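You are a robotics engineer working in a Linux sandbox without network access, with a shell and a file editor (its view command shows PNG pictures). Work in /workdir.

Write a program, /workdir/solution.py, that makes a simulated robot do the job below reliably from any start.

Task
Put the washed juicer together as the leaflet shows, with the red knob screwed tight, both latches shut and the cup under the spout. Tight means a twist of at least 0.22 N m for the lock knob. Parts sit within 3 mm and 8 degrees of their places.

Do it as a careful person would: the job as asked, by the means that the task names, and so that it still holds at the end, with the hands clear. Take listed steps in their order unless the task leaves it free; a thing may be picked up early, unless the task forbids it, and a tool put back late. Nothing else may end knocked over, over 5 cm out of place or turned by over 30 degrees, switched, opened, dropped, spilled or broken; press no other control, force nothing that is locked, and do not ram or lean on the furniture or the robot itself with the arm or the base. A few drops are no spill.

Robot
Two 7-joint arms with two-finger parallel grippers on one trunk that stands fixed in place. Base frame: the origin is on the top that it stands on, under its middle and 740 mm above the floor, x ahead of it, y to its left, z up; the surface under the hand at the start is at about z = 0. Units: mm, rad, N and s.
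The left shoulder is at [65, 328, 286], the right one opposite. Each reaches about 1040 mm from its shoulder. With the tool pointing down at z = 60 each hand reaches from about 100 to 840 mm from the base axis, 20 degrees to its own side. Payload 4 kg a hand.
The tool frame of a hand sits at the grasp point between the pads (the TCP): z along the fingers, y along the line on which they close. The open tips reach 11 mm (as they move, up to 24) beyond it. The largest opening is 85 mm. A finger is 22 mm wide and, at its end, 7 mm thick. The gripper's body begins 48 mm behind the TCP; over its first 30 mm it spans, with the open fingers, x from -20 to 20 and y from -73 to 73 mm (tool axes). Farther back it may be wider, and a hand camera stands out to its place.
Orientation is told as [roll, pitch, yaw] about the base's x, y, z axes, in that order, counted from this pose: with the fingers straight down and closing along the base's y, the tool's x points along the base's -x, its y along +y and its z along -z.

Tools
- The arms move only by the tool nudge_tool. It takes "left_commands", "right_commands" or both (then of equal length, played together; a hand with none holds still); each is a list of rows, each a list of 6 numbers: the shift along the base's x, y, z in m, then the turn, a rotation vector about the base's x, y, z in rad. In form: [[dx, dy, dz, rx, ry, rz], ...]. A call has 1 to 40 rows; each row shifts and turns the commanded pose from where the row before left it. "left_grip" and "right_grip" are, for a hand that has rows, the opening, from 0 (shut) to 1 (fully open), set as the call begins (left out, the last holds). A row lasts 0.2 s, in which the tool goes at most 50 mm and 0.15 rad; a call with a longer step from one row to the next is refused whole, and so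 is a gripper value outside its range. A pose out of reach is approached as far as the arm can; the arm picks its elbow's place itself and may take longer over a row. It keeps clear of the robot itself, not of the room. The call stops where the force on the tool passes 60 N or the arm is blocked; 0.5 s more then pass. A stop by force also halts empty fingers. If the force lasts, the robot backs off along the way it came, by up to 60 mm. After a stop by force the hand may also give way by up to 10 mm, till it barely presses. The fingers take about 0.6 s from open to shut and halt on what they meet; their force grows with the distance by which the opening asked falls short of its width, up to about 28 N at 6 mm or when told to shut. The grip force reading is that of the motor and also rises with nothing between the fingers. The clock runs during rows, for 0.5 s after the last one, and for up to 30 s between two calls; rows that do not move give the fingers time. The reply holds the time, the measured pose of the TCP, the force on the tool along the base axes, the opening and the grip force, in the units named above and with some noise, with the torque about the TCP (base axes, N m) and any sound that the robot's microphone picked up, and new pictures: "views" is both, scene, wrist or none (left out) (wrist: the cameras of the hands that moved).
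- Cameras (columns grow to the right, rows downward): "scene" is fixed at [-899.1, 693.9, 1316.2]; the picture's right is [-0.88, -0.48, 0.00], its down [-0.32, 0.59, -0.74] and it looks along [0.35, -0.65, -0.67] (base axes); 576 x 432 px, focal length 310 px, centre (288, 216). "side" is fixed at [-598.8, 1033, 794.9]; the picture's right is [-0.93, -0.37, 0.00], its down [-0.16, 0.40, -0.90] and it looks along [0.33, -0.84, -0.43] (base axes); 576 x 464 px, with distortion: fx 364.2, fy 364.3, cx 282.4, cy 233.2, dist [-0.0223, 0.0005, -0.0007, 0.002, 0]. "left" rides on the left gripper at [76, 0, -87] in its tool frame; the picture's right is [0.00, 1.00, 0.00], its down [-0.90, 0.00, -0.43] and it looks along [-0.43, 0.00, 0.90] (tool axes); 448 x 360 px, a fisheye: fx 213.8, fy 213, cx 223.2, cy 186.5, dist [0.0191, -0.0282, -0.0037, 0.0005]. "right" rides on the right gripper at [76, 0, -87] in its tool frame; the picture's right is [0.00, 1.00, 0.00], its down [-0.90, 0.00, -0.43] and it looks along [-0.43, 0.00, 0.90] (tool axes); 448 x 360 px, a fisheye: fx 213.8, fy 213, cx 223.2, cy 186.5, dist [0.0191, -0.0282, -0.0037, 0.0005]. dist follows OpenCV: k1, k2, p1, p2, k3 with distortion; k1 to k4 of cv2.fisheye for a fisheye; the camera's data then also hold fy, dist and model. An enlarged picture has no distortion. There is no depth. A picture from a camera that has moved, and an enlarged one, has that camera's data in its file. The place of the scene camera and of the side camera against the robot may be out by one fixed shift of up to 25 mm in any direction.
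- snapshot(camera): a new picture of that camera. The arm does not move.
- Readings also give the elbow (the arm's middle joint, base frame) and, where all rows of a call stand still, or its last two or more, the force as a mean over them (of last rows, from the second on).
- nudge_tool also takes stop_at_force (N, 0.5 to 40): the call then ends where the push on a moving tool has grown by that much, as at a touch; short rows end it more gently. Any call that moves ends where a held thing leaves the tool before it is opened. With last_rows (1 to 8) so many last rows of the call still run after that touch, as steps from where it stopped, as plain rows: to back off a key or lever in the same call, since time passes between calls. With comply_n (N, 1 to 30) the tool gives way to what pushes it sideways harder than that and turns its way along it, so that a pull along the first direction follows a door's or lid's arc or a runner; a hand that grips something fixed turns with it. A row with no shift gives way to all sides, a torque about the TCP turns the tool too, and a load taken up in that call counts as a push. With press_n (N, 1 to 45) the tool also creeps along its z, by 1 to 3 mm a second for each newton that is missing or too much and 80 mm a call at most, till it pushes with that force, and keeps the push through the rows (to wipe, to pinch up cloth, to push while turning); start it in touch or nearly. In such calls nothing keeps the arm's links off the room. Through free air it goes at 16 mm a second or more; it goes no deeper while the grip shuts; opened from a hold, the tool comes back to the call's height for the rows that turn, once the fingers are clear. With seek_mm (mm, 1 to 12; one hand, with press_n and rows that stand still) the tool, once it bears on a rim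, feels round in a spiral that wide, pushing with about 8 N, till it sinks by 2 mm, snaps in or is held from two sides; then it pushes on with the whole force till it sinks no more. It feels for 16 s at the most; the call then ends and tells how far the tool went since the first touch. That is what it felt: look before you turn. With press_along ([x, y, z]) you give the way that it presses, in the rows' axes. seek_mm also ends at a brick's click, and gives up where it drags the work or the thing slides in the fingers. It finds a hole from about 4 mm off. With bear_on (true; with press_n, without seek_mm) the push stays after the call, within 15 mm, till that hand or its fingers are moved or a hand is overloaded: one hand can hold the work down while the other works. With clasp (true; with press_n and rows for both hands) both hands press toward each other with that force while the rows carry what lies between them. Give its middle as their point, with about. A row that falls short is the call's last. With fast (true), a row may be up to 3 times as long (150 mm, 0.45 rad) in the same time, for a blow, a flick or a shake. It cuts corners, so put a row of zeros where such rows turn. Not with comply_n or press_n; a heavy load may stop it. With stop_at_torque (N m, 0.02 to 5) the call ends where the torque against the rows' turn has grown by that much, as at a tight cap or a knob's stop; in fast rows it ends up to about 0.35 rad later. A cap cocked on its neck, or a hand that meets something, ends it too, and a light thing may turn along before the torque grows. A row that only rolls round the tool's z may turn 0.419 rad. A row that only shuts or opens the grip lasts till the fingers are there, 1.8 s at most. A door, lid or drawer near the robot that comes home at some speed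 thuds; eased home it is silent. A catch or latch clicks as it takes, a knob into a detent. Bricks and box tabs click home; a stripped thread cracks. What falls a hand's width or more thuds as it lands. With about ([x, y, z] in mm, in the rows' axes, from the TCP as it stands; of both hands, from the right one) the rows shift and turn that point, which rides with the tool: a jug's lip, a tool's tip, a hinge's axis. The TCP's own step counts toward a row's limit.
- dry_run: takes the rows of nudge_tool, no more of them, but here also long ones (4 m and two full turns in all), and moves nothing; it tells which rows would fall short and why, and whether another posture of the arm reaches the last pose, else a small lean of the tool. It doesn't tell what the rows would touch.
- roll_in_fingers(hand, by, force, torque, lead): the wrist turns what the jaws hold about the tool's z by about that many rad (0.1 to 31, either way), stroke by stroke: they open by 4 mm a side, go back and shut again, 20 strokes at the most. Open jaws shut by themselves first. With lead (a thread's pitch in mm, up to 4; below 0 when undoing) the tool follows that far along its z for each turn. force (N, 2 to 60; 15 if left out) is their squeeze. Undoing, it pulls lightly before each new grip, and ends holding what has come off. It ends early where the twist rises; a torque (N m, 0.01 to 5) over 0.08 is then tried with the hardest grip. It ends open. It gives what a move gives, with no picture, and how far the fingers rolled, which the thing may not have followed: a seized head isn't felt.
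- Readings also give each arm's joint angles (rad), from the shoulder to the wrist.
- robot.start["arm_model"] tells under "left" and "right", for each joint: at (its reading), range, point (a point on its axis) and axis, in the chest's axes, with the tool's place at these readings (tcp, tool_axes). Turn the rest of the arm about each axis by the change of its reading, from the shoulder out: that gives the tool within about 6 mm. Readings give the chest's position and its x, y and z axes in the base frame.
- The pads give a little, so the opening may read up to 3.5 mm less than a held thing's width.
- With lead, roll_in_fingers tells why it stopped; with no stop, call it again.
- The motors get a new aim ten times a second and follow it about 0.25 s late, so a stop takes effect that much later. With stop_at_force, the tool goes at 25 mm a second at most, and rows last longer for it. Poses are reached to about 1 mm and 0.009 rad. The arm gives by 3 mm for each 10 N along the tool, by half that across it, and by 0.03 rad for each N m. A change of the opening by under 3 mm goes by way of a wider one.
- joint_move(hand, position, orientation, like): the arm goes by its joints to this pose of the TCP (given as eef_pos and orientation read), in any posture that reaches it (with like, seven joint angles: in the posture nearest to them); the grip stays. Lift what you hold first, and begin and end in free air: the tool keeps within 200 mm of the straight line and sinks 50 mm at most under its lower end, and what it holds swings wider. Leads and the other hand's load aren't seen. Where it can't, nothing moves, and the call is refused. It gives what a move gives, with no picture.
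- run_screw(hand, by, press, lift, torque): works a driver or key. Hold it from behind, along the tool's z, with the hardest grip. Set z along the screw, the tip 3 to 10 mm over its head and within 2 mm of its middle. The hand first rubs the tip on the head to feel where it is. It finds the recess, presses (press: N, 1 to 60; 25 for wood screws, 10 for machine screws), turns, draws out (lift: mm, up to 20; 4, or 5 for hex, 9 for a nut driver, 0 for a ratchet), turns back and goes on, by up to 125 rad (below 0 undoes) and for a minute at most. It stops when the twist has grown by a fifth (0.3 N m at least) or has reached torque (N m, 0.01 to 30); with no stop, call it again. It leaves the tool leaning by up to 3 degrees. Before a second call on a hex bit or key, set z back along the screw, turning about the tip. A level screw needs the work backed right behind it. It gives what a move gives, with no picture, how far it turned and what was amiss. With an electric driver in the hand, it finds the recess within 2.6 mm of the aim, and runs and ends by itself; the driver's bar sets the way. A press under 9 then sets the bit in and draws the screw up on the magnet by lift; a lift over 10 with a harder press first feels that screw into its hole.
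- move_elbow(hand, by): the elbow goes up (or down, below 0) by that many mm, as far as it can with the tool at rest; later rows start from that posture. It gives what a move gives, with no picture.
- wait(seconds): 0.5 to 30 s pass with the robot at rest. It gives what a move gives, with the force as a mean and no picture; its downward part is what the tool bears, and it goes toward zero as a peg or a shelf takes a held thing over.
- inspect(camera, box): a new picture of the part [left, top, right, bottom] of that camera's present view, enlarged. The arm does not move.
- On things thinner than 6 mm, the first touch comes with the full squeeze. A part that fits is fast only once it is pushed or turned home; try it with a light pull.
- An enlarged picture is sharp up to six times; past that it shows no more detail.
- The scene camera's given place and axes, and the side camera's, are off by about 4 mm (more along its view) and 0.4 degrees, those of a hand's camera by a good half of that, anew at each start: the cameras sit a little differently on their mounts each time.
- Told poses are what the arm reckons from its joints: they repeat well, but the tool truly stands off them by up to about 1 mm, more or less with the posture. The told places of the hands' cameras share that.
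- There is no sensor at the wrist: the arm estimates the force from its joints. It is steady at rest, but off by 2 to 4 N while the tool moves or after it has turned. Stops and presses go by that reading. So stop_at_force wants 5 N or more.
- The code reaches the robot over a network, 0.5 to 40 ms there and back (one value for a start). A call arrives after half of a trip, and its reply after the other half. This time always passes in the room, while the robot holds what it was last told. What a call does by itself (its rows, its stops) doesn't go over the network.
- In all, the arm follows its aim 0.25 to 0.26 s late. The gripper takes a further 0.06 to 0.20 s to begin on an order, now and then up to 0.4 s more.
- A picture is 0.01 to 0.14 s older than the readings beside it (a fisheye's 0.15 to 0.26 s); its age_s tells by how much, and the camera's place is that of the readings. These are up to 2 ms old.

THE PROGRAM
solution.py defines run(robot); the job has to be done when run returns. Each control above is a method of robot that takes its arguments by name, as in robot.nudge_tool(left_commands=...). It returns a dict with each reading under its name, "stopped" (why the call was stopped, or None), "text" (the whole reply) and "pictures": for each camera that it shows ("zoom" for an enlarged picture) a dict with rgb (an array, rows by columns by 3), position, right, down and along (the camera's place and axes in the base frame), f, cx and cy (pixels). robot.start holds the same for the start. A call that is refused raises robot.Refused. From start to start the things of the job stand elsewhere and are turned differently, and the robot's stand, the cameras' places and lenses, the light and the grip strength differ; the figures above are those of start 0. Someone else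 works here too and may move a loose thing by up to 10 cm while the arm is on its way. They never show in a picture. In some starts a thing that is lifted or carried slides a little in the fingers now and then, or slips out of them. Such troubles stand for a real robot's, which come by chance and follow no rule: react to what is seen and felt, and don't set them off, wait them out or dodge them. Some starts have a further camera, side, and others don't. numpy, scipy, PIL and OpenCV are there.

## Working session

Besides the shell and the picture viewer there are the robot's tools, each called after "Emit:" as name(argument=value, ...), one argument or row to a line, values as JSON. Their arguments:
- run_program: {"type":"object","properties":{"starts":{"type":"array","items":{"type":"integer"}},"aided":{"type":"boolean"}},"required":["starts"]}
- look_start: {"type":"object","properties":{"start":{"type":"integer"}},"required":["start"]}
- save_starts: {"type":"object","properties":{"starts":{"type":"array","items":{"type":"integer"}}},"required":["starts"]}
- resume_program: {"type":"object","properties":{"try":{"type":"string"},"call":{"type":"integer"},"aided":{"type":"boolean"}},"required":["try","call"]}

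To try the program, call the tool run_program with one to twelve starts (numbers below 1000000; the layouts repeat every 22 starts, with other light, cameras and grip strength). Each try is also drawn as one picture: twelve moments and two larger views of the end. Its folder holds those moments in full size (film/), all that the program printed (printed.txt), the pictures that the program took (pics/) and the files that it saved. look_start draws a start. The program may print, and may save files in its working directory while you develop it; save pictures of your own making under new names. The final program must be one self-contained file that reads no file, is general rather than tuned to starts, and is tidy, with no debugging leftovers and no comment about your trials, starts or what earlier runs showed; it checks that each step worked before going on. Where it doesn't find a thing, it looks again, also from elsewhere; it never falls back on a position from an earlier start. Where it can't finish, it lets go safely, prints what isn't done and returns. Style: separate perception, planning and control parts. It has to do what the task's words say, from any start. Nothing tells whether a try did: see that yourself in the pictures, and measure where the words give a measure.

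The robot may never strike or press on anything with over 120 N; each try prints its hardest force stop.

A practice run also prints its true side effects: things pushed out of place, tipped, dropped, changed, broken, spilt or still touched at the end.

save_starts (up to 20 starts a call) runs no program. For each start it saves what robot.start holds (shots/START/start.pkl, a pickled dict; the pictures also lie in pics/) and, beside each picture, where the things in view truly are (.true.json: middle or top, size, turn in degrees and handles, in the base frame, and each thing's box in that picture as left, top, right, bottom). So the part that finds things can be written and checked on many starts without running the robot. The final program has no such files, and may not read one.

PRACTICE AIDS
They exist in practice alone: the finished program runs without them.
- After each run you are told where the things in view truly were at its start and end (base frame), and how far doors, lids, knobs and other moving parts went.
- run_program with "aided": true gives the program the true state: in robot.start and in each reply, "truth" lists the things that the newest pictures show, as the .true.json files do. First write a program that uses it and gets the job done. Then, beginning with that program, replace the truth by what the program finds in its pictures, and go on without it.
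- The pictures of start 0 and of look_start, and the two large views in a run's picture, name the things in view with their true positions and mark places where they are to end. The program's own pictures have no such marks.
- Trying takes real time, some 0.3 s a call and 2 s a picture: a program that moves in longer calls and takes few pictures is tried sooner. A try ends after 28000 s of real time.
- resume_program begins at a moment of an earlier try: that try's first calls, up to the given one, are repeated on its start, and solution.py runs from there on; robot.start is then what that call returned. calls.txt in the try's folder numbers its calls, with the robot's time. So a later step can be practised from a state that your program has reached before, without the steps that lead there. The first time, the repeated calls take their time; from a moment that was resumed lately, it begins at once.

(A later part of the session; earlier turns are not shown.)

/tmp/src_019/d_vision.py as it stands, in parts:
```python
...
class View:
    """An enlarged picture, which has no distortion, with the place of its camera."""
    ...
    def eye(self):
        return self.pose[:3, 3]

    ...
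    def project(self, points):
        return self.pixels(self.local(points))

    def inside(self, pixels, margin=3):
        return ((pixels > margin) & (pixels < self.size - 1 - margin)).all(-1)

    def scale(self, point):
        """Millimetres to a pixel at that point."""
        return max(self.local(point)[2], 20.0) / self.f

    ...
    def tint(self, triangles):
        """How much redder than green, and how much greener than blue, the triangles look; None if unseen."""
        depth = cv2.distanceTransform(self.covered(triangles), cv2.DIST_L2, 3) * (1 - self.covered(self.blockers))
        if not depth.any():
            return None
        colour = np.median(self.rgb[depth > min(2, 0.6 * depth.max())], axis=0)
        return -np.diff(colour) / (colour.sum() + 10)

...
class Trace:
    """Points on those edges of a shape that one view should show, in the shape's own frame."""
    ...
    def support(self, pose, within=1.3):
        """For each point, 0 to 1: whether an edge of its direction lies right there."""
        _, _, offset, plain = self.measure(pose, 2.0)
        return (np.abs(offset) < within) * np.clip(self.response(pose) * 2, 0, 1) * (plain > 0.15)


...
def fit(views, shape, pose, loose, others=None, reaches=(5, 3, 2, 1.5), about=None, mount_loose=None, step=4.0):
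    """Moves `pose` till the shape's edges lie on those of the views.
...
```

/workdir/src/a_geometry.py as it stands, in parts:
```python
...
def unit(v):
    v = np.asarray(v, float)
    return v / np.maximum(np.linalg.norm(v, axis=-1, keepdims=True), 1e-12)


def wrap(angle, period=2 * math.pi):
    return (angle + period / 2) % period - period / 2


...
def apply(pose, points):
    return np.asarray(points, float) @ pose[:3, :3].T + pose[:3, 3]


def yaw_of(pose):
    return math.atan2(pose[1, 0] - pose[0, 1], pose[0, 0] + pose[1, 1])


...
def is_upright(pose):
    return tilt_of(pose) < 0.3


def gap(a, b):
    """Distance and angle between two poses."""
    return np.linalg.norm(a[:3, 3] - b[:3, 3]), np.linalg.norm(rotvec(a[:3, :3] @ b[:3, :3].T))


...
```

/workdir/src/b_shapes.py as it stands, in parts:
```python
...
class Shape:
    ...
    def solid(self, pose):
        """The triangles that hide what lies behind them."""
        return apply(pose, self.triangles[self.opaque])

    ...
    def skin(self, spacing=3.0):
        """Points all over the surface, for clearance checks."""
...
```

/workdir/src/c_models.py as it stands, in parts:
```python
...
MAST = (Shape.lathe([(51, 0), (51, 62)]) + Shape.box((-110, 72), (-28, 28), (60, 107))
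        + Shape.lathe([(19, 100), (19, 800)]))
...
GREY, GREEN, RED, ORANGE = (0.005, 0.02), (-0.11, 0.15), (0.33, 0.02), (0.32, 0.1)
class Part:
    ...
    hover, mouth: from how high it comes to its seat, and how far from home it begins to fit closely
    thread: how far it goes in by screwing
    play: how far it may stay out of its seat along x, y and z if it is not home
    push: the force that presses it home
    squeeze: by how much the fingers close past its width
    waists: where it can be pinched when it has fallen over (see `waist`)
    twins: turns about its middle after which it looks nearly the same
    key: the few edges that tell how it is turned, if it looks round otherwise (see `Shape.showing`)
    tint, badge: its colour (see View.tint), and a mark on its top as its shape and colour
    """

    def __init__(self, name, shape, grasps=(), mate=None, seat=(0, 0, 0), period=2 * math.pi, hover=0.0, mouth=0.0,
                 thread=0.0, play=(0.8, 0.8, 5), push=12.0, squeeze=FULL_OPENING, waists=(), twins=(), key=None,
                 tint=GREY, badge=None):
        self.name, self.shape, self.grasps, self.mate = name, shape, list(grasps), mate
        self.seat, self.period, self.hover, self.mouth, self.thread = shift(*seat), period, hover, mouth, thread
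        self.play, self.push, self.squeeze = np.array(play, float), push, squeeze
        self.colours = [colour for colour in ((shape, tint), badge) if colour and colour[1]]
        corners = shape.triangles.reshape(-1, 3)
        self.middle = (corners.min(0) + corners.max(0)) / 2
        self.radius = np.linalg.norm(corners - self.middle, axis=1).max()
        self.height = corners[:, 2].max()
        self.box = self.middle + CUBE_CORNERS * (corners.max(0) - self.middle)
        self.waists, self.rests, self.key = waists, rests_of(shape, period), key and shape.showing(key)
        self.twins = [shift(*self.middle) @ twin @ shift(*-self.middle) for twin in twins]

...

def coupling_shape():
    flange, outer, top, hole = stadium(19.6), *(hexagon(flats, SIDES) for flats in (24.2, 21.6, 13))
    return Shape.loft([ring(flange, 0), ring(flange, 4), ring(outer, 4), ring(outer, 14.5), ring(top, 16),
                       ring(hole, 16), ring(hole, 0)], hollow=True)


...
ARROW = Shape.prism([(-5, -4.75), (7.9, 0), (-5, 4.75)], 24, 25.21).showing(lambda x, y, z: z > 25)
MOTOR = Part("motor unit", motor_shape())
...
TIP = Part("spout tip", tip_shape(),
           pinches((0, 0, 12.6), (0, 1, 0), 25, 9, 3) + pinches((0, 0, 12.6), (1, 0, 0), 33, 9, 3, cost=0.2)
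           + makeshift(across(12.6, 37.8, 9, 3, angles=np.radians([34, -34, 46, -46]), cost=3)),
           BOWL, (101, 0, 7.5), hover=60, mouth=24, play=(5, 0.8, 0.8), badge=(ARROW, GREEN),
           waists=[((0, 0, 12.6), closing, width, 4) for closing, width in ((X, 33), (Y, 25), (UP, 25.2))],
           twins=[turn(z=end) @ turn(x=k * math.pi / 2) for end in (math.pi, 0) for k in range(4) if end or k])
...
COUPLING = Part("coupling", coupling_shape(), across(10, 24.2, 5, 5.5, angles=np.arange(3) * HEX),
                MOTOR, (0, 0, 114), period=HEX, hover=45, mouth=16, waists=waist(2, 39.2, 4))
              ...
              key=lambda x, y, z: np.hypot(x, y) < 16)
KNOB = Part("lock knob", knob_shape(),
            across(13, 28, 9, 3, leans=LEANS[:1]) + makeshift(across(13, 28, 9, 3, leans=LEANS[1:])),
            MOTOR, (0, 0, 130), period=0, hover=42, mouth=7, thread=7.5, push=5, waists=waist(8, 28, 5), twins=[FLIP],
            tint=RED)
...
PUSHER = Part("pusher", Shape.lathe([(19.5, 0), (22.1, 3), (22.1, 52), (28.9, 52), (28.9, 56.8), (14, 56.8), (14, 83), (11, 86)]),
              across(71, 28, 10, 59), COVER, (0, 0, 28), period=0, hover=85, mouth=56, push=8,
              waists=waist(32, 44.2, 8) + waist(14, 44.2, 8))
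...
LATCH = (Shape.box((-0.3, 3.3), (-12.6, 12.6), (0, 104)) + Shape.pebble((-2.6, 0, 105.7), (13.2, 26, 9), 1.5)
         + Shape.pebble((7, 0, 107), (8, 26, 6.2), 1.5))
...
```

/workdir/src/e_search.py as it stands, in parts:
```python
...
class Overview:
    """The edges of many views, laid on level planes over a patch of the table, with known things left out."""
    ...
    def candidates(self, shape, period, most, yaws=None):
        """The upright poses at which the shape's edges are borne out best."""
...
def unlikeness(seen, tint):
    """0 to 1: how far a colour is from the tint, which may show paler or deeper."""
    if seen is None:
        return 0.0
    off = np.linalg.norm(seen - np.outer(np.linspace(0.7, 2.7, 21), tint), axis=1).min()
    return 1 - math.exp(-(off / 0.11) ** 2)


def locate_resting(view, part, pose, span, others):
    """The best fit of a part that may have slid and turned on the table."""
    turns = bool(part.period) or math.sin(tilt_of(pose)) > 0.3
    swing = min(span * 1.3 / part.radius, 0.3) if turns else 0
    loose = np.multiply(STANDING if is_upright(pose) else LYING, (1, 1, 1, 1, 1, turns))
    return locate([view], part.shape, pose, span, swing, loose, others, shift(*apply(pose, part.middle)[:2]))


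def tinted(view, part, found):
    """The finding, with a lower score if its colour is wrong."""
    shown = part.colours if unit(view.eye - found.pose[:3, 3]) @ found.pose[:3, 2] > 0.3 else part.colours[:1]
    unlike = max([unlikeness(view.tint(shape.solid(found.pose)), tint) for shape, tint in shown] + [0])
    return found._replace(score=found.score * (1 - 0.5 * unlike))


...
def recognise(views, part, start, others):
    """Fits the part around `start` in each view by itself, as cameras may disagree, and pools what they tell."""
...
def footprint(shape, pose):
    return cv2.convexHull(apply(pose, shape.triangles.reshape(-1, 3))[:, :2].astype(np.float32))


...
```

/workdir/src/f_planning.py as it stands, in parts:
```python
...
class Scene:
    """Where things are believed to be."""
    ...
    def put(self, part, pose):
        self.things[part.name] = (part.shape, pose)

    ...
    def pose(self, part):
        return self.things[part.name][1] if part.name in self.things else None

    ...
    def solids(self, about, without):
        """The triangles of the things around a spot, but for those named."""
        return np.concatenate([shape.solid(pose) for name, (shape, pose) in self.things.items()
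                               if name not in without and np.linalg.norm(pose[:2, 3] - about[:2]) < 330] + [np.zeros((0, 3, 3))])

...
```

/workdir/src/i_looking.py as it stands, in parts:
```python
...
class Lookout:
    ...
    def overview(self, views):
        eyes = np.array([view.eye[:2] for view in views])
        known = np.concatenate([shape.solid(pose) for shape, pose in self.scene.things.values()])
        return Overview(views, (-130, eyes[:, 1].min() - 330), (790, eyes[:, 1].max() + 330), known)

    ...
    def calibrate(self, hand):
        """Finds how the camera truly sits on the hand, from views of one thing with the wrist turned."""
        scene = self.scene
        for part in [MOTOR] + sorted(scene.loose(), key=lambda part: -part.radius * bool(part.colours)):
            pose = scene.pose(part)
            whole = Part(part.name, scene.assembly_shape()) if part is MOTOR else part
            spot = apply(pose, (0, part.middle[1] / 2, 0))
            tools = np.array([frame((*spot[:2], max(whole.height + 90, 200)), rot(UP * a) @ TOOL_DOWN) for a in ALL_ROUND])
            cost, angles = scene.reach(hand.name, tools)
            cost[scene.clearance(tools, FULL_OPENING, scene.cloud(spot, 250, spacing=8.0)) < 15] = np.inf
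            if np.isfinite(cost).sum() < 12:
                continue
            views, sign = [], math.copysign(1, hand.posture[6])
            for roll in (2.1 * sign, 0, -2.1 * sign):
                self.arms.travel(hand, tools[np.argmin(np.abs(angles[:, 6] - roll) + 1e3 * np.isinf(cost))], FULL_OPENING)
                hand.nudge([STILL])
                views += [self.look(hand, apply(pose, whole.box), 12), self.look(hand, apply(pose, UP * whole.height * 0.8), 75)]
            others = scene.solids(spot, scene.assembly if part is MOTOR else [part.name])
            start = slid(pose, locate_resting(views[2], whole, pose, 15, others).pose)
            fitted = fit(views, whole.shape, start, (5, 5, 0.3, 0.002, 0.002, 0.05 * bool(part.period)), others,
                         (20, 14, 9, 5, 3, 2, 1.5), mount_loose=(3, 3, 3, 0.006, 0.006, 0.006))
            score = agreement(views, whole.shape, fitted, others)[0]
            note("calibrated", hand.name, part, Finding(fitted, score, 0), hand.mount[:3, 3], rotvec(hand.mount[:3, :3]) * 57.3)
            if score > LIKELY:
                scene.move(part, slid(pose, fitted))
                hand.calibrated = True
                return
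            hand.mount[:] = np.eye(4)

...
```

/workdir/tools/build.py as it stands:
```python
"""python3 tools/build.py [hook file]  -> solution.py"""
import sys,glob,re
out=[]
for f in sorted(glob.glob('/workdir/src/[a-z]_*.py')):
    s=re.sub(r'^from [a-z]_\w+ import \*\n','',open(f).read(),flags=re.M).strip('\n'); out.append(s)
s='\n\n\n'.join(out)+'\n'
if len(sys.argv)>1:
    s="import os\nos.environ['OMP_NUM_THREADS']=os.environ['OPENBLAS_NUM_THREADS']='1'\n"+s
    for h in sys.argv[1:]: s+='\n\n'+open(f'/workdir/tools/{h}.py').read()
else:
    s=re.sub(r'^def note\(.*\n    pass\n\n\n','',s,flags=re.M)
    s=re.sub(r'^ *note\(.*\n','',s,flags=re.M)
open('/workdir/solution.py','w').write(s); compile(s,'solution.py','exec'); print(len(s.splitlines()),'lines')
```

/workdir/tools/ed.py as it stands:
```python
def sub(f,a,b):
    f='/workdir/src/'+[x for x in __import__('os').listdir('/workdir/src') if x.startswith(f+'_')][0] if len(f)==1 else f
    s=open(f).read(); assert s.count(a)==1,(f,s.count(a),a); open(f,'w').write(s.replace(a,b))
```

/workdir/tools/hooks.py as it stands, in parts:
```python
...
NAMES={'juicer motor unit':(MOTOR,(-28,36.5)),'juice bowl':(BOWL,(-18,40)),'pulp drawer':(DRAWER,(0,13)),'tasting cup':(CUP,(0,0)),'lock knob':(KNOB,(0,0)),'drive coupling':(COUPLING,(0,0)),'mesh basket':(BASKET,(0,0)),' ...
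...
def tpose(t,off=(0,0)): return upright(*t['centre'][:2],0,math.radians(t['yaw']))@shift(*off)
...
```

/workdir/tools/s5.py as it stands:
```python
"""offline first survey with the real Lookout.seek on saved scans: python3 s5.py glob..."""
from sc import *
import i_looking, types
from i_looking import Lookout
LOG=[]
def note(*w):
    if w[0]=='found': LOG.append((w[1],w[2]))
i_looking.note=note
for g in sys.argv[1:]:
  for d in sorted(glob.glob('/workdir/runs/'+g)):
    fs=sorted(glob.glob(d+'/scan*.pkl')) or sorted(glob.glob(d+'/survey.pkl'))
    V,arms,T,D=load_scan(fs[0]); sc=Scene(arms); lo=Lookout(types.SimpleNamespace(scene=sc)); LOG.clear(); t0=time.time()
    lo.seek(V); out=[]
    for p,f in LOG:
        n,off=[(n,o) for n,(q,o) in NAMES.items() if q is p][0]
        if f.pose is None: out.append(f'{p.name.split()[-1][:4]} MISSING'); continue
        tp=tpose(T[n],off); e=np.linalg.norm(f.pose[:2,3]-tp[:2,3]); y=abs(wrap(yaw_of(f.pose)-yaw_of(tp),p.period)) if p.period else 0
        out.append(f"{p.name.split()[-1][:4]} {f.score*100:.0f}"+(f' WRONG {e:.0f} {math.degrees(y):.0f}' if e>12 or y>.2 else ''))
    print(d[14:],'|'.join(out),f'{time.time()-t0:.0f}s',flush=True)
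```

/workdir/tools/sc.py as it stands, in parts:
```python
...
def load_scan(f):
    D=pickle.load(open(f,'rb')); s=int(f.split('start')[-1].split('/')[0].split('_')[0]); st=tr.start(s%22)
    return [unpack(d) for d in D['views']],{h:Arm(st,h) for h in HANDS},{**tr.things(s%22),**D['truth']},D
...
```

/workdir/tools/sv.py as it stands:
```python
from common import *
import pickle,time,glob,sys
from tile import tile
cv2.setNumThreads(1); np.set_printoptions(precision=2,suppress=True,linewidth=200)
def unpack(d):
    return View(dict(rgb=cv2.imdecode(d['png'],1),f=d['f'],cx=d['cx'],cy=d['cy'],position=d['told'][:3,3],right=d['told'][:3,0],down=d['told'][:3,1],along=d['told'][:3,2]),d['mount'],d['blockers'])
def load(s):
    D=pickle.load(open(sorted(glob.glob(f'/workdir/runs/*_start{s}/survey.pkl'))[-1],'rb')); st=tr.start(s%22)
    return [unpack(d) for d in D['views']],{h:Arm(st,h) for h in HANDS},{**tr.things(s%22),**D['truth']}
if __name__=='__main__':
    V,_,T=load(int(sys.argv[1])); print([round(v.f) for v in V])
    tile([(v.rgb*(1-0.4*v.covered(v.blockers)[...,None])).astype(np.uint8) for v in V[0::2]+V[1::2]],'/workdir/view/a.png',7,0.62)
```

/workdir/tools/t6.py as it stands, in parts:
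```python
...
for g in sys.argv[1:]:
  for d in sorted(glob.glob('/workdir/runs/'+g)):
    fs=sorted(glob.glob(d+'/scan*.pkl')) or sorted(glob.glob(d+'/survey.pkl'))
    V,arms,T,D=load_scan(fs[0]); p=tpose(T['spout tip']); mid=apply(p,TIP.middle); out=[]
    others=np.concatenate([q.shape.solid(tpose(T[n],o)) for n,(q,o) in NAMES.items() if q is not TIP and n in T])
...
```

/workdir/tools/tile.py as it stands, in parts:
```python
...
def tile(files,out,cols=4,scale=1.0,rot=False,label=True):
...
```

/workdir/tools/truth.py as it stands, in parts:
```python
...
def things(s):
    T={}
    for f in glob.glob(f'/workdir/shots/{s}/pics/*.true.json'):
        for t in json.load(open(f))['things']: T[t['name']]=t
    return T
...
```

View /workdir/view/a.png

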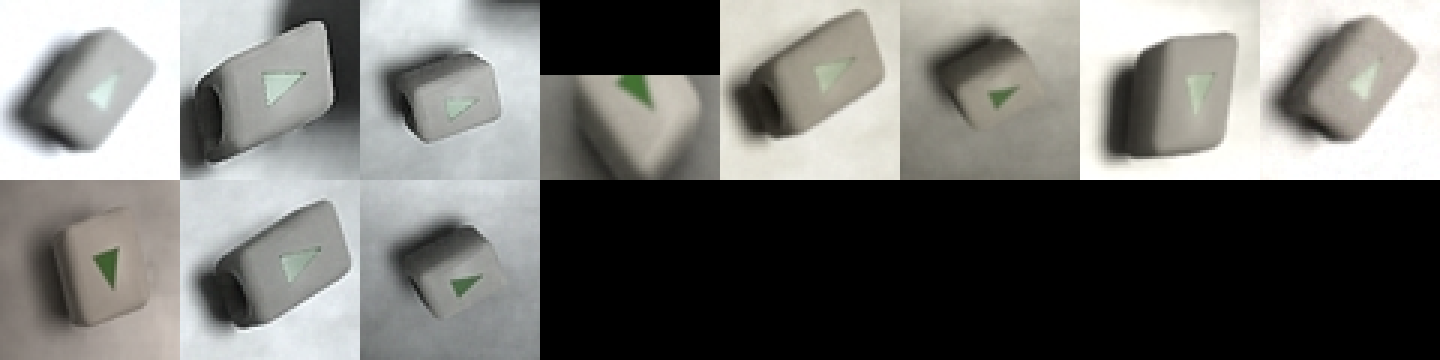

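```bash
cd /workdir/tools && cat sc.py && ls -d ../runs/*/ | wc -l && ls ../runs/*/scan00[0-4]*.pkl | wc -l && cat > t7.py <<'EOF'
"""rank of each small part among the candidates, given true places of the larger ones"""
from sc import *
for g in sys.argv[1:]:
  for d in sorted(glob.glob('/workdir/runs/'+g)):
    fs=sorted(glob.glob(d+'/scan00[0-4]*.pkl'))
    if not fs: continue
    V,arms,T,D=load_scan(fs[0]); sc=Scene(arms)
    for n,(q,o) in NAMES.items():
        if q not in (PUSHER,KNOB,COUPLING,TIP): sc.put(q,tpose(T[n],o))
    eyes=np.array([v.eye[:2] for v in V]); known=np.concatenate([s.solid(p) for s,p in sc.things.values()])
    ov=Overview(V,(-130,eyes[:,1].min()-330),(790,eyes[:,1].max()+330),known); out=[]
    for q in (TIP,COUPLING,KNOB):
        p=tpose(T[[n for n,(a,o) in NAMES.items() if a is q][0]]); C=ov.candidates(q.shape,q.period,80)
        dd=np.linalg.norm(C[:,:2,3]-p[:2,3],axis=1); k=np.flatnonzero(dd<14)
        out.append(f'{q.name[-4:]} '+(f'rank {k[0]} d{dd[k[0]]:.0f} y{math.degrees(wrap(yaw_of(C[k[0]])-yaw_of(p))) if q is TIP else 0:.0f}' if len(k) else 'NONE'))
    print(d[14:],' | '.join(out),flush=True)
EOF
export OMP_NUM_THREADS=1 OPENBLAS_NUM_THREADS=1 && timeout 560 python3 t7.py '01[3-9]_start*' '02[03]_start*' | cut -c1-260
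```

```text
from sv import *
def load_scan(f):
    D=pickle.load(open(f,'rb')); s=int(f.split('start')[-1].split('/')[0].split('_')[0]); st=tr.start(s%22)
    return [unpack(d) for d in D['views']],{h:Arm(st,h) for h in HANDS},{**tr.things(s%22),**D['truth']},D
def overlay(v,shape,pose,others=None,im=None):
    im=v.rgb.copy() if im is None else im; t=Trace(v,shape,pose,others)
    if len(t):
        for p,s in zip(t.drawn(pose)[1],t.support(pose)): cv2.circle(im,(int(round(p[0])),int(round(p[1]))),1 if len(sys.argv)>9 else 0,(0,255,255) if s>.5 else (255,0,255),-1)
    return im
83
34
014_start0  tip rank 1 d3 y-9 | ling rank 0 d3 y0 | knob rank 11 d3 y0
014_start14  tip rank 0 d5 y-1 | ling rank 2 d6 y0 | knob rank 0 d3 y0
014_start19  tip rank 0 d1 y3 | ling rank 0 d1 y0 | knob rank 0 d3 y0
014_start21  tip rank 0 d4 y-0 | ling rank 0 d7 y0 | knob rank 4 d7 y0
015_start22  tip rank 0 d1 y-9 | ling rank 0 d2 y0 | knob rank 0 d1 y0
015_start23  tip rank 0 d2 y-7 | ling rank 0 d2 y0 | knob rank 2 d6 y0
015_start25  tip rank 0 d4 y-5 | ling rank 0 d5 y0 | knob rank 0 d4 y0
015_start30  tip rank 0 d2 y-2 | ling rank 20 d11 y0 | knob rank 2 d4 y0
015_start32  tip rank 1 d2 y-7 | ling rank 5 d2 y0 | knob rank 3 d3 y0
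015_start33  tip rank 0 d6 y1 | ling rank 0 d4 y0 | knob rank 3 d6 y0
015_start35  tip rank 22 d2 y-3 | ling rank 0 d3 y0 | knob rank 3 d7 y0
015_start36  tip rank 0 d1 y-1 | ling rank 1 d3 y0 | knob rank 0 d3 y0
015_start40  tip rank 0 d3 y4 | ling rank 0 d3 y0 | knob rank 5 d3 y0
015_start43  tip rank 0 d2 y-0 | ling rank 0 d0 y0 | knob rank 2 d4 y0
020_start44  tip rank 1 d4 y-9 | ling rank 0 d3 y0 | knob rank 8 d4 y0
020_start50  tip rank 0 d4 y-6 | ling rank 0 d3 y0 | knob rank 1 d2 y0
020_start58  tip rank 0 d4 y-1 | ling rank 0 d6 y0 | knob rank 0 d5 y0
020_start63  tip rank 0 d3 y3 | ling rank 0 d2 y0 | knob rank 0 d5 y0
020_start65  tip rank 0 d3 y-0 | ling rank 0 d4 y0 | knob rank 1 d5 y0
023_start66  tip rank 0 d5 y7 | ling rank 0 d3 y0 | knob rank 5 d3 y0
023_start68  tip rank 0 d0 y8 | ling rank 0 d1 y0 | knob rank 0 d1 y0
023_start70  tip rank 0 d2 y4 | ling rank 0 d3 y0 | knob rank 4 d3 y0
023_start72  tip rank 0 d3 y-6 | ling rank 0 d2 y0 | knob rank 4 d1 y0
023_start73  tip rank 0 d2 y-7 | ling rank 1 d3 y0 | knob rank 2 d4 y0
023_start75  tip rank 0 d3 y6 | ling rank 0 d3 y0 | knob rank 3 d5 y0
023_start77  tip rank 0 d3 y1 | ling rank 0 d3 y0 | knob rank 3 d2 y0
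023_start78  tip rank 0 d3 y-7 | ling rank 0 d2 y0 | knob rank 4 d1 y0
023_start82  tip rank 2 d3 y-173 | ling rank 0 d3 y0 | knob rank 1 d3 y0
023_start85  tip rank 0 d2 y3 | ling rank 3 d3 y0 | knob rank 4 d2 y0
```

```bash
cd /workdir && cat > /tmp/e3.py <<'EOF'
import sys; sys.path.insert(0,'/workdir/tools')
from ed import sub
sub('c','''    def turns(self):
''','''    def look_alikes(self, pose, upset=False):
        """The pose and those that look nearly the same; upright ones only, unless the part may be `upset`."""
        return [pose] + [pose @ twin for twin in self.twins if upset or is_upright(pose @ twin)]

    def turns(self):
''')
sub('i','starts = [pose] + [pose @ twin for twin in part.twins if part in self.upset or is_upright(pose @ twin)]','starts = part.look_alikes(pose, part in self.upset)')
sub('e','6 if part.radius > 70 else 16','max(6, round(750 / part.radius))')
sub('e','''            found = recognise(overview.views, part, start, solids[near])
''','''            found = max((recognise(overview.views, part, pose, solids[near]) for pose in part.look_alikes(start)),
                        key=lambda finding: finding.score)
''')
EOF
python3 /tmp/e3.py && cd tools && export OMP_NUM_THREADS=1 OPENBLAS_NUM_THREADS=1 && (timeout 560 python3 s5.py '015_start*' '014_start*' | cut -c1-200 > /tmp/a.txt & timeout 560 python3 s5.py '023_start*' '020_start*' | cut -c1-200 > /tmp/b.txt; wait; cat /tmp/a.txt /tmp/b.txt)
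```

```text
015_start22 unit 84|bowl 80|dish 73|bask 70|cove 71|draw 67|coll 73|cup 71|push 85|knob 78|coup 65|tip 54 45s
015_start23 unit 73|bowl 74|dish 78|bask 78|cove 75|draw 69|coll 86|cup 84|push 75|knob 71|coup 72|tip 79 25s
015_start25 unit 82|bowl 85|dish 82|bask 83|cove 77|draw 71|coll 88|cup 73|push 80|knob 78|coup 73|tip 54 40s
015_start30 unit 89|bowl 88|dish 60|bask 71 WRONG 2 18|cove 69|draw 71|coll 83|cup 83|push 74|knob 81|coup 65|tip 72 38s
015_start32 unit 82|bowl 77|dish 74|bask 82|cove 64|draw 67|coll 84|cup 91|push 78|knob 83|coup 69|tip 73 31s
015_start33 unit 85|bowl 71|dish 76|bask 84|cove 74|draw 73|coll 80|cup 81|push 80|knob 79|coup 73|tip 55 36s
015_start35 unit 83|bowl 76|dish 76|bask 82|cove 75|draw 65|coll 85|cup 80|push 81|knob 74|coup 72|tip 69 46s
015_start36 unit 87|bowl 82|dish 76|bask 70 WRONG 4 27|cove 59|draw 67|coll 87|cup 74|push 79|knob 80|coup 74|tip 74 32s
015_start40 unit 91|bowl 83|dish 68|bask 88|cove 76|draw 68|coll 85|cup 76|push 83|knob 73|coup 76|tip 69 49s
015_start43 unit 80|bowl 81|dish 74|bask 77|cove 65|draw 62|coll 86|cup 77|push 73|knob 79|coup 78|tip 78 29s
014_start0 unit 81|bowl 67|dish 77|bask 78|cove 72|draw 55|coll 83|cup 74|push 89|knob 70|coup 73|tip 66 38s
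014_start14 unit 86|bowl 86|dish 77|bask 79 WRONG 5 12|cove 74|draw 67|coll 89|cup 82|push 83|knob 83|coup 75|tip 78 21s
014_start19 unit 83|bowl 88|dish 75|bask 78|cove 70|draw 74|coll 87|cup 83|push 70|knob 78|coup 71|tip 74 20s
014_start21 unit 84|bowl 80|dish 83|bask 83|cove 76|draw 64|coll 87|cup 81|push 78|knob 79|coup 76|tip 81 23s
023_start66 unit 85|bowl 79|dish 74|bask 74|cove 72|draw 69|coll 81|cup 76|push 85|knob 73|coup 73|tip 61 40s
023_start68 unit 86|bowl 86|dish 67|bask 79|cove 71|draw 78|coll 86|cup 77|push 75|knob 79|coup 73|tip 90 26s
023_start70 unit 83|bowl 83|dish 73|bask 81|cove 72|draw 71|coll 86|cup 77|push 79|knob 78|coup 76|tip 82 27s
023_start72 unit 78|bowl 80|dish 72|bask 80|cove 74|draw 73|coll 84|cup 77|push 73|knob 80|coup 70|tip 77 29s
023_start73 unit 83|bowl 75|dish 82|bask 82|cove 78|draw 62|coll 89|cup 75|push 90|knob 75|coup 73|tip 62 48s
023_start75 unit 82|bowl 84|dish 78|bask 85|cove 78|draw 75|coll 89|cup 80|push 76|knob 77|coup 73|tip 66 36s
023_start77 unit 84|bowl 76|dish 78|bask 85|cove 80|draw 74|coll 79|cup 85|push 82|knob 80|coup 73|tip 65 WRONG 437 22 40s
023_start78 unit 80|bowl 85|dish 80|bask 84|cove 79|draw 69|coll 81|cup 82|push 86|knob 81|coup 74|tip 90 30s
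023_start82 unit 77|bowl 81|dish 78|bask 83|cove 72|draw 65|coll 88|cup 75|push 77|knob 78|coup 77|tip 73 31s
023_start85 unit 81|bowl 80|dish 74|bask 81|cove 74|draw 65|coll 90|cup 82|push 75|knob 79|coup 79|tip 78 30s
020_start44 unit 86|bowl 79|dish 85|bask 81|cove 76|draw 75|coll 84|cup 85|push 87|knob 72|coup 72|tip MISSING 42s
020_start50 unit 82|bowl 77|dish 81|bask 73|cove 70|draw 69|coll 86|cup 82|push 76|knob 80|coup 69|tip 82 28s
020_start58 unit 77|bowl 69|dish 68|bask 75|cove 73|draw 55|coll 83|cup 79|push 80|knob 76|coup 65|tip 71 33s
020_start63 unit 80|bowl 77|dish 70|bask 77|cove 76|draw 60|coll 81|cup 83|push 72|knob 81|coup 73|tip 81 24s
020_start65 unit 85|bowl 82|dish 77|bask 80|cove 72|draw 64|coll 86|cup 81|push 80|knob 75|coup 75|tip 76 21s
```

```bash
cd /workdir/tools && cat > t8.py <<'EOF'
"""per-view features of tip candidates"""
from sc import *
R=[]
for g in sys.argv[2:]:
  for d in sorted(glob.glob('/workdir/runs/'+g)):
    fs=sorted(glob.glob(d+'/scan00[0-4]*.pkl'))
    if not fs: continue
    V,arms,T,D=load_scan(fs[0]); sc=Scene(arms)
    for n,(q,o) in NAMES.items():
        if q is not TIP: sc.put(q,tpose(T[n],o))
    eyes=np.array([v.eye[:2] for v in V]); known=np.concatenate([s.solid(p) for k,(s,p) in sc.things.items() if k not in ('pusher','lock knob','coupling')])
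    solids=np.concatenate([s.solid(p) for s,p in sc.things.values()])
    taken=[footprint(s,p) for s,p in sc.things.values() if s not in (LATCH,MOTOR.shape,MAST)]
    ov=Overview(V,(-130,eyes[:,1].min()-330),(790,eyes[:,1].max()+330),known); p=tpose(T['spout tip']); k=0
    for c in ov.candidates(TIP.shape,TIP.period,80):
        mid=apply(c,TIP.middle)
        if k>=34 or not all(cv2.pointPolygonTest(o,mid[:2].tolist(),True)<-10 for o in taken): continue
        k+=1; others=solids[np.linalg.norm(solids[:,0,:2]-mid[:2],axis=1)<350]
        for s in TIP.look_alikes(c):
            per=[]
            for v in V:
                if not v.inside(v.project(mid),-0.3*TIP.radius/v.scale(mid)): continue
                f=locate_resting(v,TIP,s,9,others)
                if not f.points: continue
                a=fit([v],ARROW,f.pose,(2,2,0,0,0,.1),others,(3,2),step=1.5); t=Trace(v,ARROW,a,others,1.5)
                t0=Trace(v,ARROW,f.pose,others,1.5)
                c0=v.project(mid).astype(int); im=np.pad(v.rgb,((60,60),(60,60),(0,0)))[c0[1]+30:c0[1]+90,c0[0]+30:c0[0]+90].copy()
                per.append(dict(s=f.score,n=f.points,fr=v.inside(v.project(apply(s,TIP.shape.skin(8.0)))).mean(),a=t.support(a).mean() if len(t) else None,a0=t0.support(f.pose).mean() if len(t0) else None,
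                   ta=v.tint(ARROW.solid(a)),ta0=v.tint(ARROW.solid(f.pose)),tb=v.tint(TIP.shape.solid(f.pose)),im=im,tinted=tinted(v,TIP,f).score))
            R.append(dict(run=d[14:],pose=s,true=gap(s,p)[0]<14 and gap(s,p)[1]<.5,near=gap(s,p)[0]<25,per=per,pl=1-0.2*np.clip((np.linalg.norm(mid-sc.pose(MOTOR)[:3,3])-620)/200,0,1)))
pickle.dump(R,open(sys.argv[1],'wb'))
EOF
export OMP_NUM_THREADS=1 OPENBLAS_NUM_THREADS=1 && (timeout 570 python3 t8.py /tmp/tipA.pkl '01[45]_start*' & timeout 570 python3 t8.py /tmp/tipB.pkl '02[03]_start*'; wait); ls -la /tmp/tip?.pkl
```

```text
-rw-r--r-- 1 agent agent 19748767 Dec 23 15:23 /tmp/tipA.pkl
-rw-r--r-- 1 agent agent 21590468 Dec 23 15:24 /tmp/tipB.pkl
```

```bash
cd /workdir/tools && cat > t9.py <<'EOF'
from sc import *
R=pickle.load(open('/tmp/tipA.pkl','rb'))+pickle.load(open('/tmp/tipB.pkl','rb'))
R=[r for r in R if r['per'] and (r['true'] or not r['near'])]
def pooled(r,fn):
    S=np.array([fn(p) for p in r['per']]); W=np.array([s**3*p['n']*p['fr']**3 for s,p in zip(S,r['per'])]); n=sum(p['n'] for p in r['per'])
    return (S@W/W.sum()*n/(n+6)*r['pl']) if W.sum() else 0
def ev(name,fn,show=False):
    rows=[]
    for run in sorted({r['run'] for r in R}):
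        t=max([pooled(r,fn) for r in R if r['run']==run and r['true']]+[0]); fs=[(pooled(r,fn),k) for k,r in enumerate(R) if r['run']==run and not r['true']]
        rows.append((t,)+max(fs))
    A=np.array(rows); print(f'{name:28s} true min',np.sort(A[:,0])[:5],'false max',np.sort(A[:,1])[-5:],'margin',np.sort(A[:,0]-A[:,1])[:5])
    return A
ub=lambda p: unlikeness(p['tb'],GREY)
ua=lambda p,k='ta0': unlikeness(p[k],GREEN)
A=ev('now',lambda p:p['tinted'])
ev('raw',lambda p:p['s']*(1-.5*ub(p)))
ev('refit tint',lambda p:p['s']*(1-.5*max(ub(p),ua(p,'ta'))))
a=lambda p,k='a': 0.5 if p[k] is None else p[k]
ev('arrow edges',lambda p:p['s']*(1-.5*max(ub(p),1-a(p))))
ev('arrow edges0',lambda p:p['s']*(1-.5*max(ub(p),1-a(p,'a0'))))
ev('mean of both',lambda p:(p['s']+a(p))/2*(1-.5*ub(p)))
ev('mean of both + tint',lambda p:(p['s']+a(p))/2*(1-.5*max(ub(p),ua(p,'ta'))))
ev('mean of both + half tint',lambda p:(p['s']+a(p))/2*(1-.5*max(ub(p),.5*ua(p,'ta'))))
def rel(p,k='ta'):
    if p[k] is None or p['tb'] is None: return 0.5
    return 1-np.clip((p['tb'][0]-p[k][0])/0.03,0,1)
ev('rel',lambda p:p['s']*(1-.5*max(ub(p),rel(p))))
ev('rel0',lambda p:p['s']*(1-.5*max(ub(p),rel(p,'ta0'))))
ev('mean + rel',lambda p:(p['s']+a(p))/2*(1-.5*max(ub(p),rel(p))))
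ims=[]
for t,f,k in sorted(A.tolist(),key=lambda r:-r[1])[:12]:
    r=R[int(k)]; print(r['run'],f'{f:.2f}',r['pose'][:2,3].round(),[(round(p['s'],2),p['n'],round(a(p),2),p['ta'],p['tb']) for p in r['per']][:2]); p=max(r['per'],key=lambda p:p['tinted']); ims.append(cv2.resize(p['im'],None,fx=3,fy=3))
tile(ims,'/workdir/view/a.png',6,1)
EOF
timeout 300 python3 t9.py | sed 's/array//g;s/np.float64//g' | cut -c1-230
```

```text
now                          true min [0.51 0.53 0.54 0.54 0.55] false max [0.5  0.51 0.52 0.53 0.59] margin [0.04 0.11 0.12 0.12 0.12]
raw                          true min [0.63 0.66 0.69 0.69 0.7 ] false max [0.67 0.67 0.68 0.69 0.73] margin [-0.02  0.    0.07  0.07  0.07]
refit tint                   true min [0.51 0.53 0.54 0.54 0.55] false max [0.5  0.51 0.53 0.53 0.59] margin [0.04 0.11 0.12 0.12 0.12]
arrow edges                  true min [0.56 0.58 0.59 0.6  0.6 ] false max [0.49 0.5  0.52 0.54 0.55] margin [0.12 0.13 0.14 0.14 0.14]
arrow edges0                 true min [0.57 0.57 0.58 0.59 0.59] false max [0.48 0.53 0.53 0.54 0.65] margin [0.06 0.12 0.13 0.13 0.15]
mean of both                 true min [0.65 0.66 0.66 0.67 0.67] false max [0.57 0.58 0.58 0.59 0.63] margin [0.08 0.09 0.11 0.14 0.15]
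mean of both + tint          true min [0.48 0.5  0.5  0.52 0.58] false max [0.46 0.47 0.48 0.49 0.53] margin [-0.    0.09  0.1   0.11  0.14]
mean of both + half tint     true min [0.57 0.59 0.59 0.6  0.61] false max [0.49 0.49 0.5  0.5  0.58] margin [0.1  0.1  0.1  0.12 0.16]
rel                          true min [0.63 0.63 0.66 0.67 0.69] false max [0.5  0.51 0.51 0.52 0.54] margin [0.15 0.21 0.22 0.22 0.24]
rel0                         true min [0.63 0.63 0.66 0.67 0.69] false max [0.5  0.51 0.52 0.53 0.54] margin [0.15 0.21 0.21 0.24 0.25]
mean + rel                   true min [0.62 0.63 0.65 0.66 0.67] false max [0.45 0.46 0.47 0.49 0.54] margin [0.09 0.2  0.23 0.24 0.25]
023_start70 0.59 [ 525. -258.] [(0.81, 27, 0.5, None, ([0.02, 0.03])), (0.59, 36, (0.48), ([0.02, 0.04]), ([0.01, 0.03]))]
015_start35 0.53 [ 575. -403.] [(0.59, 56, (0.3), ([-0.08,  0.11]), ([-0.  ,  0.04])), (0.46, 33, (0.48), ([-0.07,  0.11]), ([-0.07,  0.1 ]))]
023_start68 0.52 [ 562. -443.] [(0.72, 63, (0.7), ([-0.02,  0.06]), ([-0.01,  0.05])), (0.55, 35, (0.57), ([-0.01,  0.05]), ([-0.  ,  0.05]))]
015_start36 0.51 [ 575. -481.] [(0.58, 55, (0.21), ([-0.08,  0.12]), ([0.  , 0.05])), (0.54, 45, (0.56), ([-0.07,  0.12]), ([-0.07,  0.12]))]
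015_start22 0.50 [332. 789.] [(1.0, 4, 0.5, None, ([-0.01, -0.01])), (0.37, 31, (0.42), ([-0.13,  0.06]), ([-0.17,  0.07]))]
015_start43 0.50 [  572. -1003.] [(0.58, 39, (0.27), ([-0.07,  0.11]), ([0.  , 0.04]))]
015_start32 0.49 [ 572. -454.] [(0.56, 62, (0.29), ([-0.06,  0.12]), ([0.01, 0.05])), (0.56, 36, (0.56), ([-0.04,  0.1 ]), ([-0.05,  0.12]))]
023_start82 0.48 [ 365. -271.] [(1.0, 9, 0.5, None, ([-0.  ,  0.01])), (0.5, 42, (0.0), ([-0., -0.]), ([-0., -0.]))]
023_start66 0.48 [ 572. -257.] [(0.75, 19, 0.5, None, ([0.02, 0.03])), (0.56, 37, (0.36), ([0.01, 0.03]), ([0.01, 0.03]))]
015_start23 0.48 [ 522. -266.] [(0.76, 20, 0.5, None, ([-0.01,  0.02])), (0.47, 37, (0.5), ([-0.02,  0.  ]), ([-0.02,  0.01]))]
023_start73 0.47 [ 718. -189.] [(0.78, 24, 0.5, None, ([0.01, 0.03])), (0.51, 36, (0.35), ([0.24, 0.05]), ([0.25, 0.06]))]
014_start21 0.47 [ 635. -789.] [(0.52, 51, (0.51), ([-0.07,  0.14]), ([0.01, 0.02])), (0.66, 17, 0.5, None, ([0.02, 0.03]))]
```

```bash
cd /workdir && cat > /tmp/e4.py <<'EOF'
import sys; sys.path.insert(0,'/workdir/tools')
from ed import sub
sub('e','''    """The finding, with a lower score if its colour is wrong."""
    shown = part.colours if unit(view.eye - found.pose[:3, 3]) @ found.pose[:3, 2] > 0.3 else part.colours[:1]
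    unlike = max([unlikeness(view.tint(shape.solid(found.pose)), tint) for shape, tint in shown] + [0])
    return found._replace(score=found.score * (1 - 0.5 * unlike))
''','''    """The finding, with a lower score if its colour is wrong or its badge looks no greener than the rest."""
    body = None if part.tint is None else view.tint(part.shape.solid(found.pose))
    if body is None:
        return found
    unlike = unlikeness(body, part.tint)
    if part.badge is not None and unit(view.eye - found.pose[:3, 3]) @ found.pose[:3, 2] > 0.3:
        badge = view.tint(part.badge.solid(found.pose))
        unlike = max(unlike, 0.5 if badge is None else min(1 - (body[0] - badge[0]) / 0.03, 1))
    return found._replace(score=found.score * (1 - 0.5 * unlike))
''')
sub('e','''    if seen is None:
        return 0.0
    off =''','''    off =''')
sub('c','''        self.colours = [colour for colour in ((shape, tint), badge) if colour and colour[1]]
''','')
sub('c','self.play, self.push, self.squeeze = np.array(play, float), push, squeeze','self.play, self.push, self.squeeze, self.tint, self.badge = np.array(play, float), push, squeeze, tint, badge')
sub('c','tint, badge: its colour (see View.tint), and a mark on its top as its shape and colour','tint, badge: its colour (see View.tint), and the shape of a green mark on its top')
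sub('c','badge=(ARROW, GREEN)','badge=ARROW')
sub('i','bool(part.colours)','bool(part.tint)')
EOF
python3 /tmp/e4.py && grep -n colours src/*.py; cd tools && export OMP_NUM_THREADS=1 OPENBLAS_NUM_THREADS=1 && (timeout 570 python3 s5.py '015_start*' '014_start*' | cut -c1-200 > /tmp/a.txt & timeout 570 python3 s5.py '023_start*' '020_start*' | cut -c1-200 > /tmp/b.txt; wait; cat /tmp/a.txt /tmp/b.txt | sed 's/unit.*|draw/draw/')
```

```text
015_start22 draw 67|coll 73|cup 71|push 85|knob 78|coup 65|tip 63 35s
015_start23 draw 69|coll 86|cup 84|push 75|knob 71|coup 72|tip 80 21s
015_start25 draw 71|coll 88|cup 73|push 80|knob 78|coup 73|tip 70 18s
015_start30 draw 71|coll 83|cup 83|push 74|knob 81|coup 65|tip 72 27s
015_start32 draw 67|coll 84|cup 91|push 78|knob 83|coup 69|tip 75 28s
015_start33 draw 73|coll 80|cup 81|push 80|knob 79|coup 73|tip 72 21s
015_start35 draw 65|coll 85|cup 80|push 81|knob 74|coup 72|tip 69 34s
015_start36 draw 67|coll 87|cup 74|push 79|knob 80|coup 74|tip 74 23s
015_start40 draw 68|coll 85|cup 76|push 83|knob 73|coup 76|tip 79 24s
015_start43 draw 62|coll 86|cup 77|push 73|knob 79|coup 78|tip 78 21s
014_start0 draw 55|coll 83|cup 74|push 89|knob 70|coup 73|tip 72 23s
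014_start14 draw 67|coll 89|cup 82|push 83|knob 83|coup 75|tip 78 23s
014_start19 draw 74|coll 87|cup 83|push 70|knob 78|coup 71|tip 74 22s
014_start21 draw 64|coll 87|cup 81|push 78|knob 79|coup 76|tip 82 21s
023_start66 draw 69|coll 81|cup 76|push 85|knob 73|coup 73|tip 69 32s
023_start68 draw 78|coll 86|cup 77|push 75|knob 79|coup 73|tip 90 21s
023_start70 draw 71|coll 86|cup 77|push 79|knob 78|coup 76|tip 82 19s
023_start72 draw 73|coll 84|cup 77|push 73|knob 80|coup 70|tip 78 19s
023_start73 draw 62|coll 89|cup 75|push 90|knob 75|coup 73|tip 63 32s
023_start75 draw 75|coll 89|cup 80|push 76|knob 77|coup 73|tip 66 33s
023_start77 draw 74|coll 79|cup 85|push 82|knob 80|coup 73|tip 71 20s
023_start78 draw 69|coll 81|cup 82|push 86|knob 81|coup 74|tip 90 21s
023_start82 draw 65|coll 88|cup 75|push 77|knob 78|coup 77|tip 73 20s
023_start85 draw 65|coll 90|cup 82|push 75|knob 79|coup 79|tip 78 21s
020_start44 draw 75|coll 84|cup 85|push 87|knob 72|coup 72|tip 67 28s
020_start50 draw 69|coll 86|cup 82|push 76|knob 80|coup 69|tip 83 26s
020_start58 draw 55|coll 83|cup 79|push 80|knob 76|coup 65|tip 72 38s
020_start63 draw 60|coll 81|cup 83|push 72|knob 81|coup 73|tip 82 24s
020_start65 draw 64|coll 86|cup 81|push 80|knob 75|coup 75|tip 76 22s
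```

```bash
cd /workdir && cat tools/x1.py && python3 tools/build.py hooks x1 && df -h /workdir | tail -1
```

```text
def run(robot): dev_run(robot,Job.work)
2590 lines
/dev/vda        252G  6.6G   75G   9% /
```

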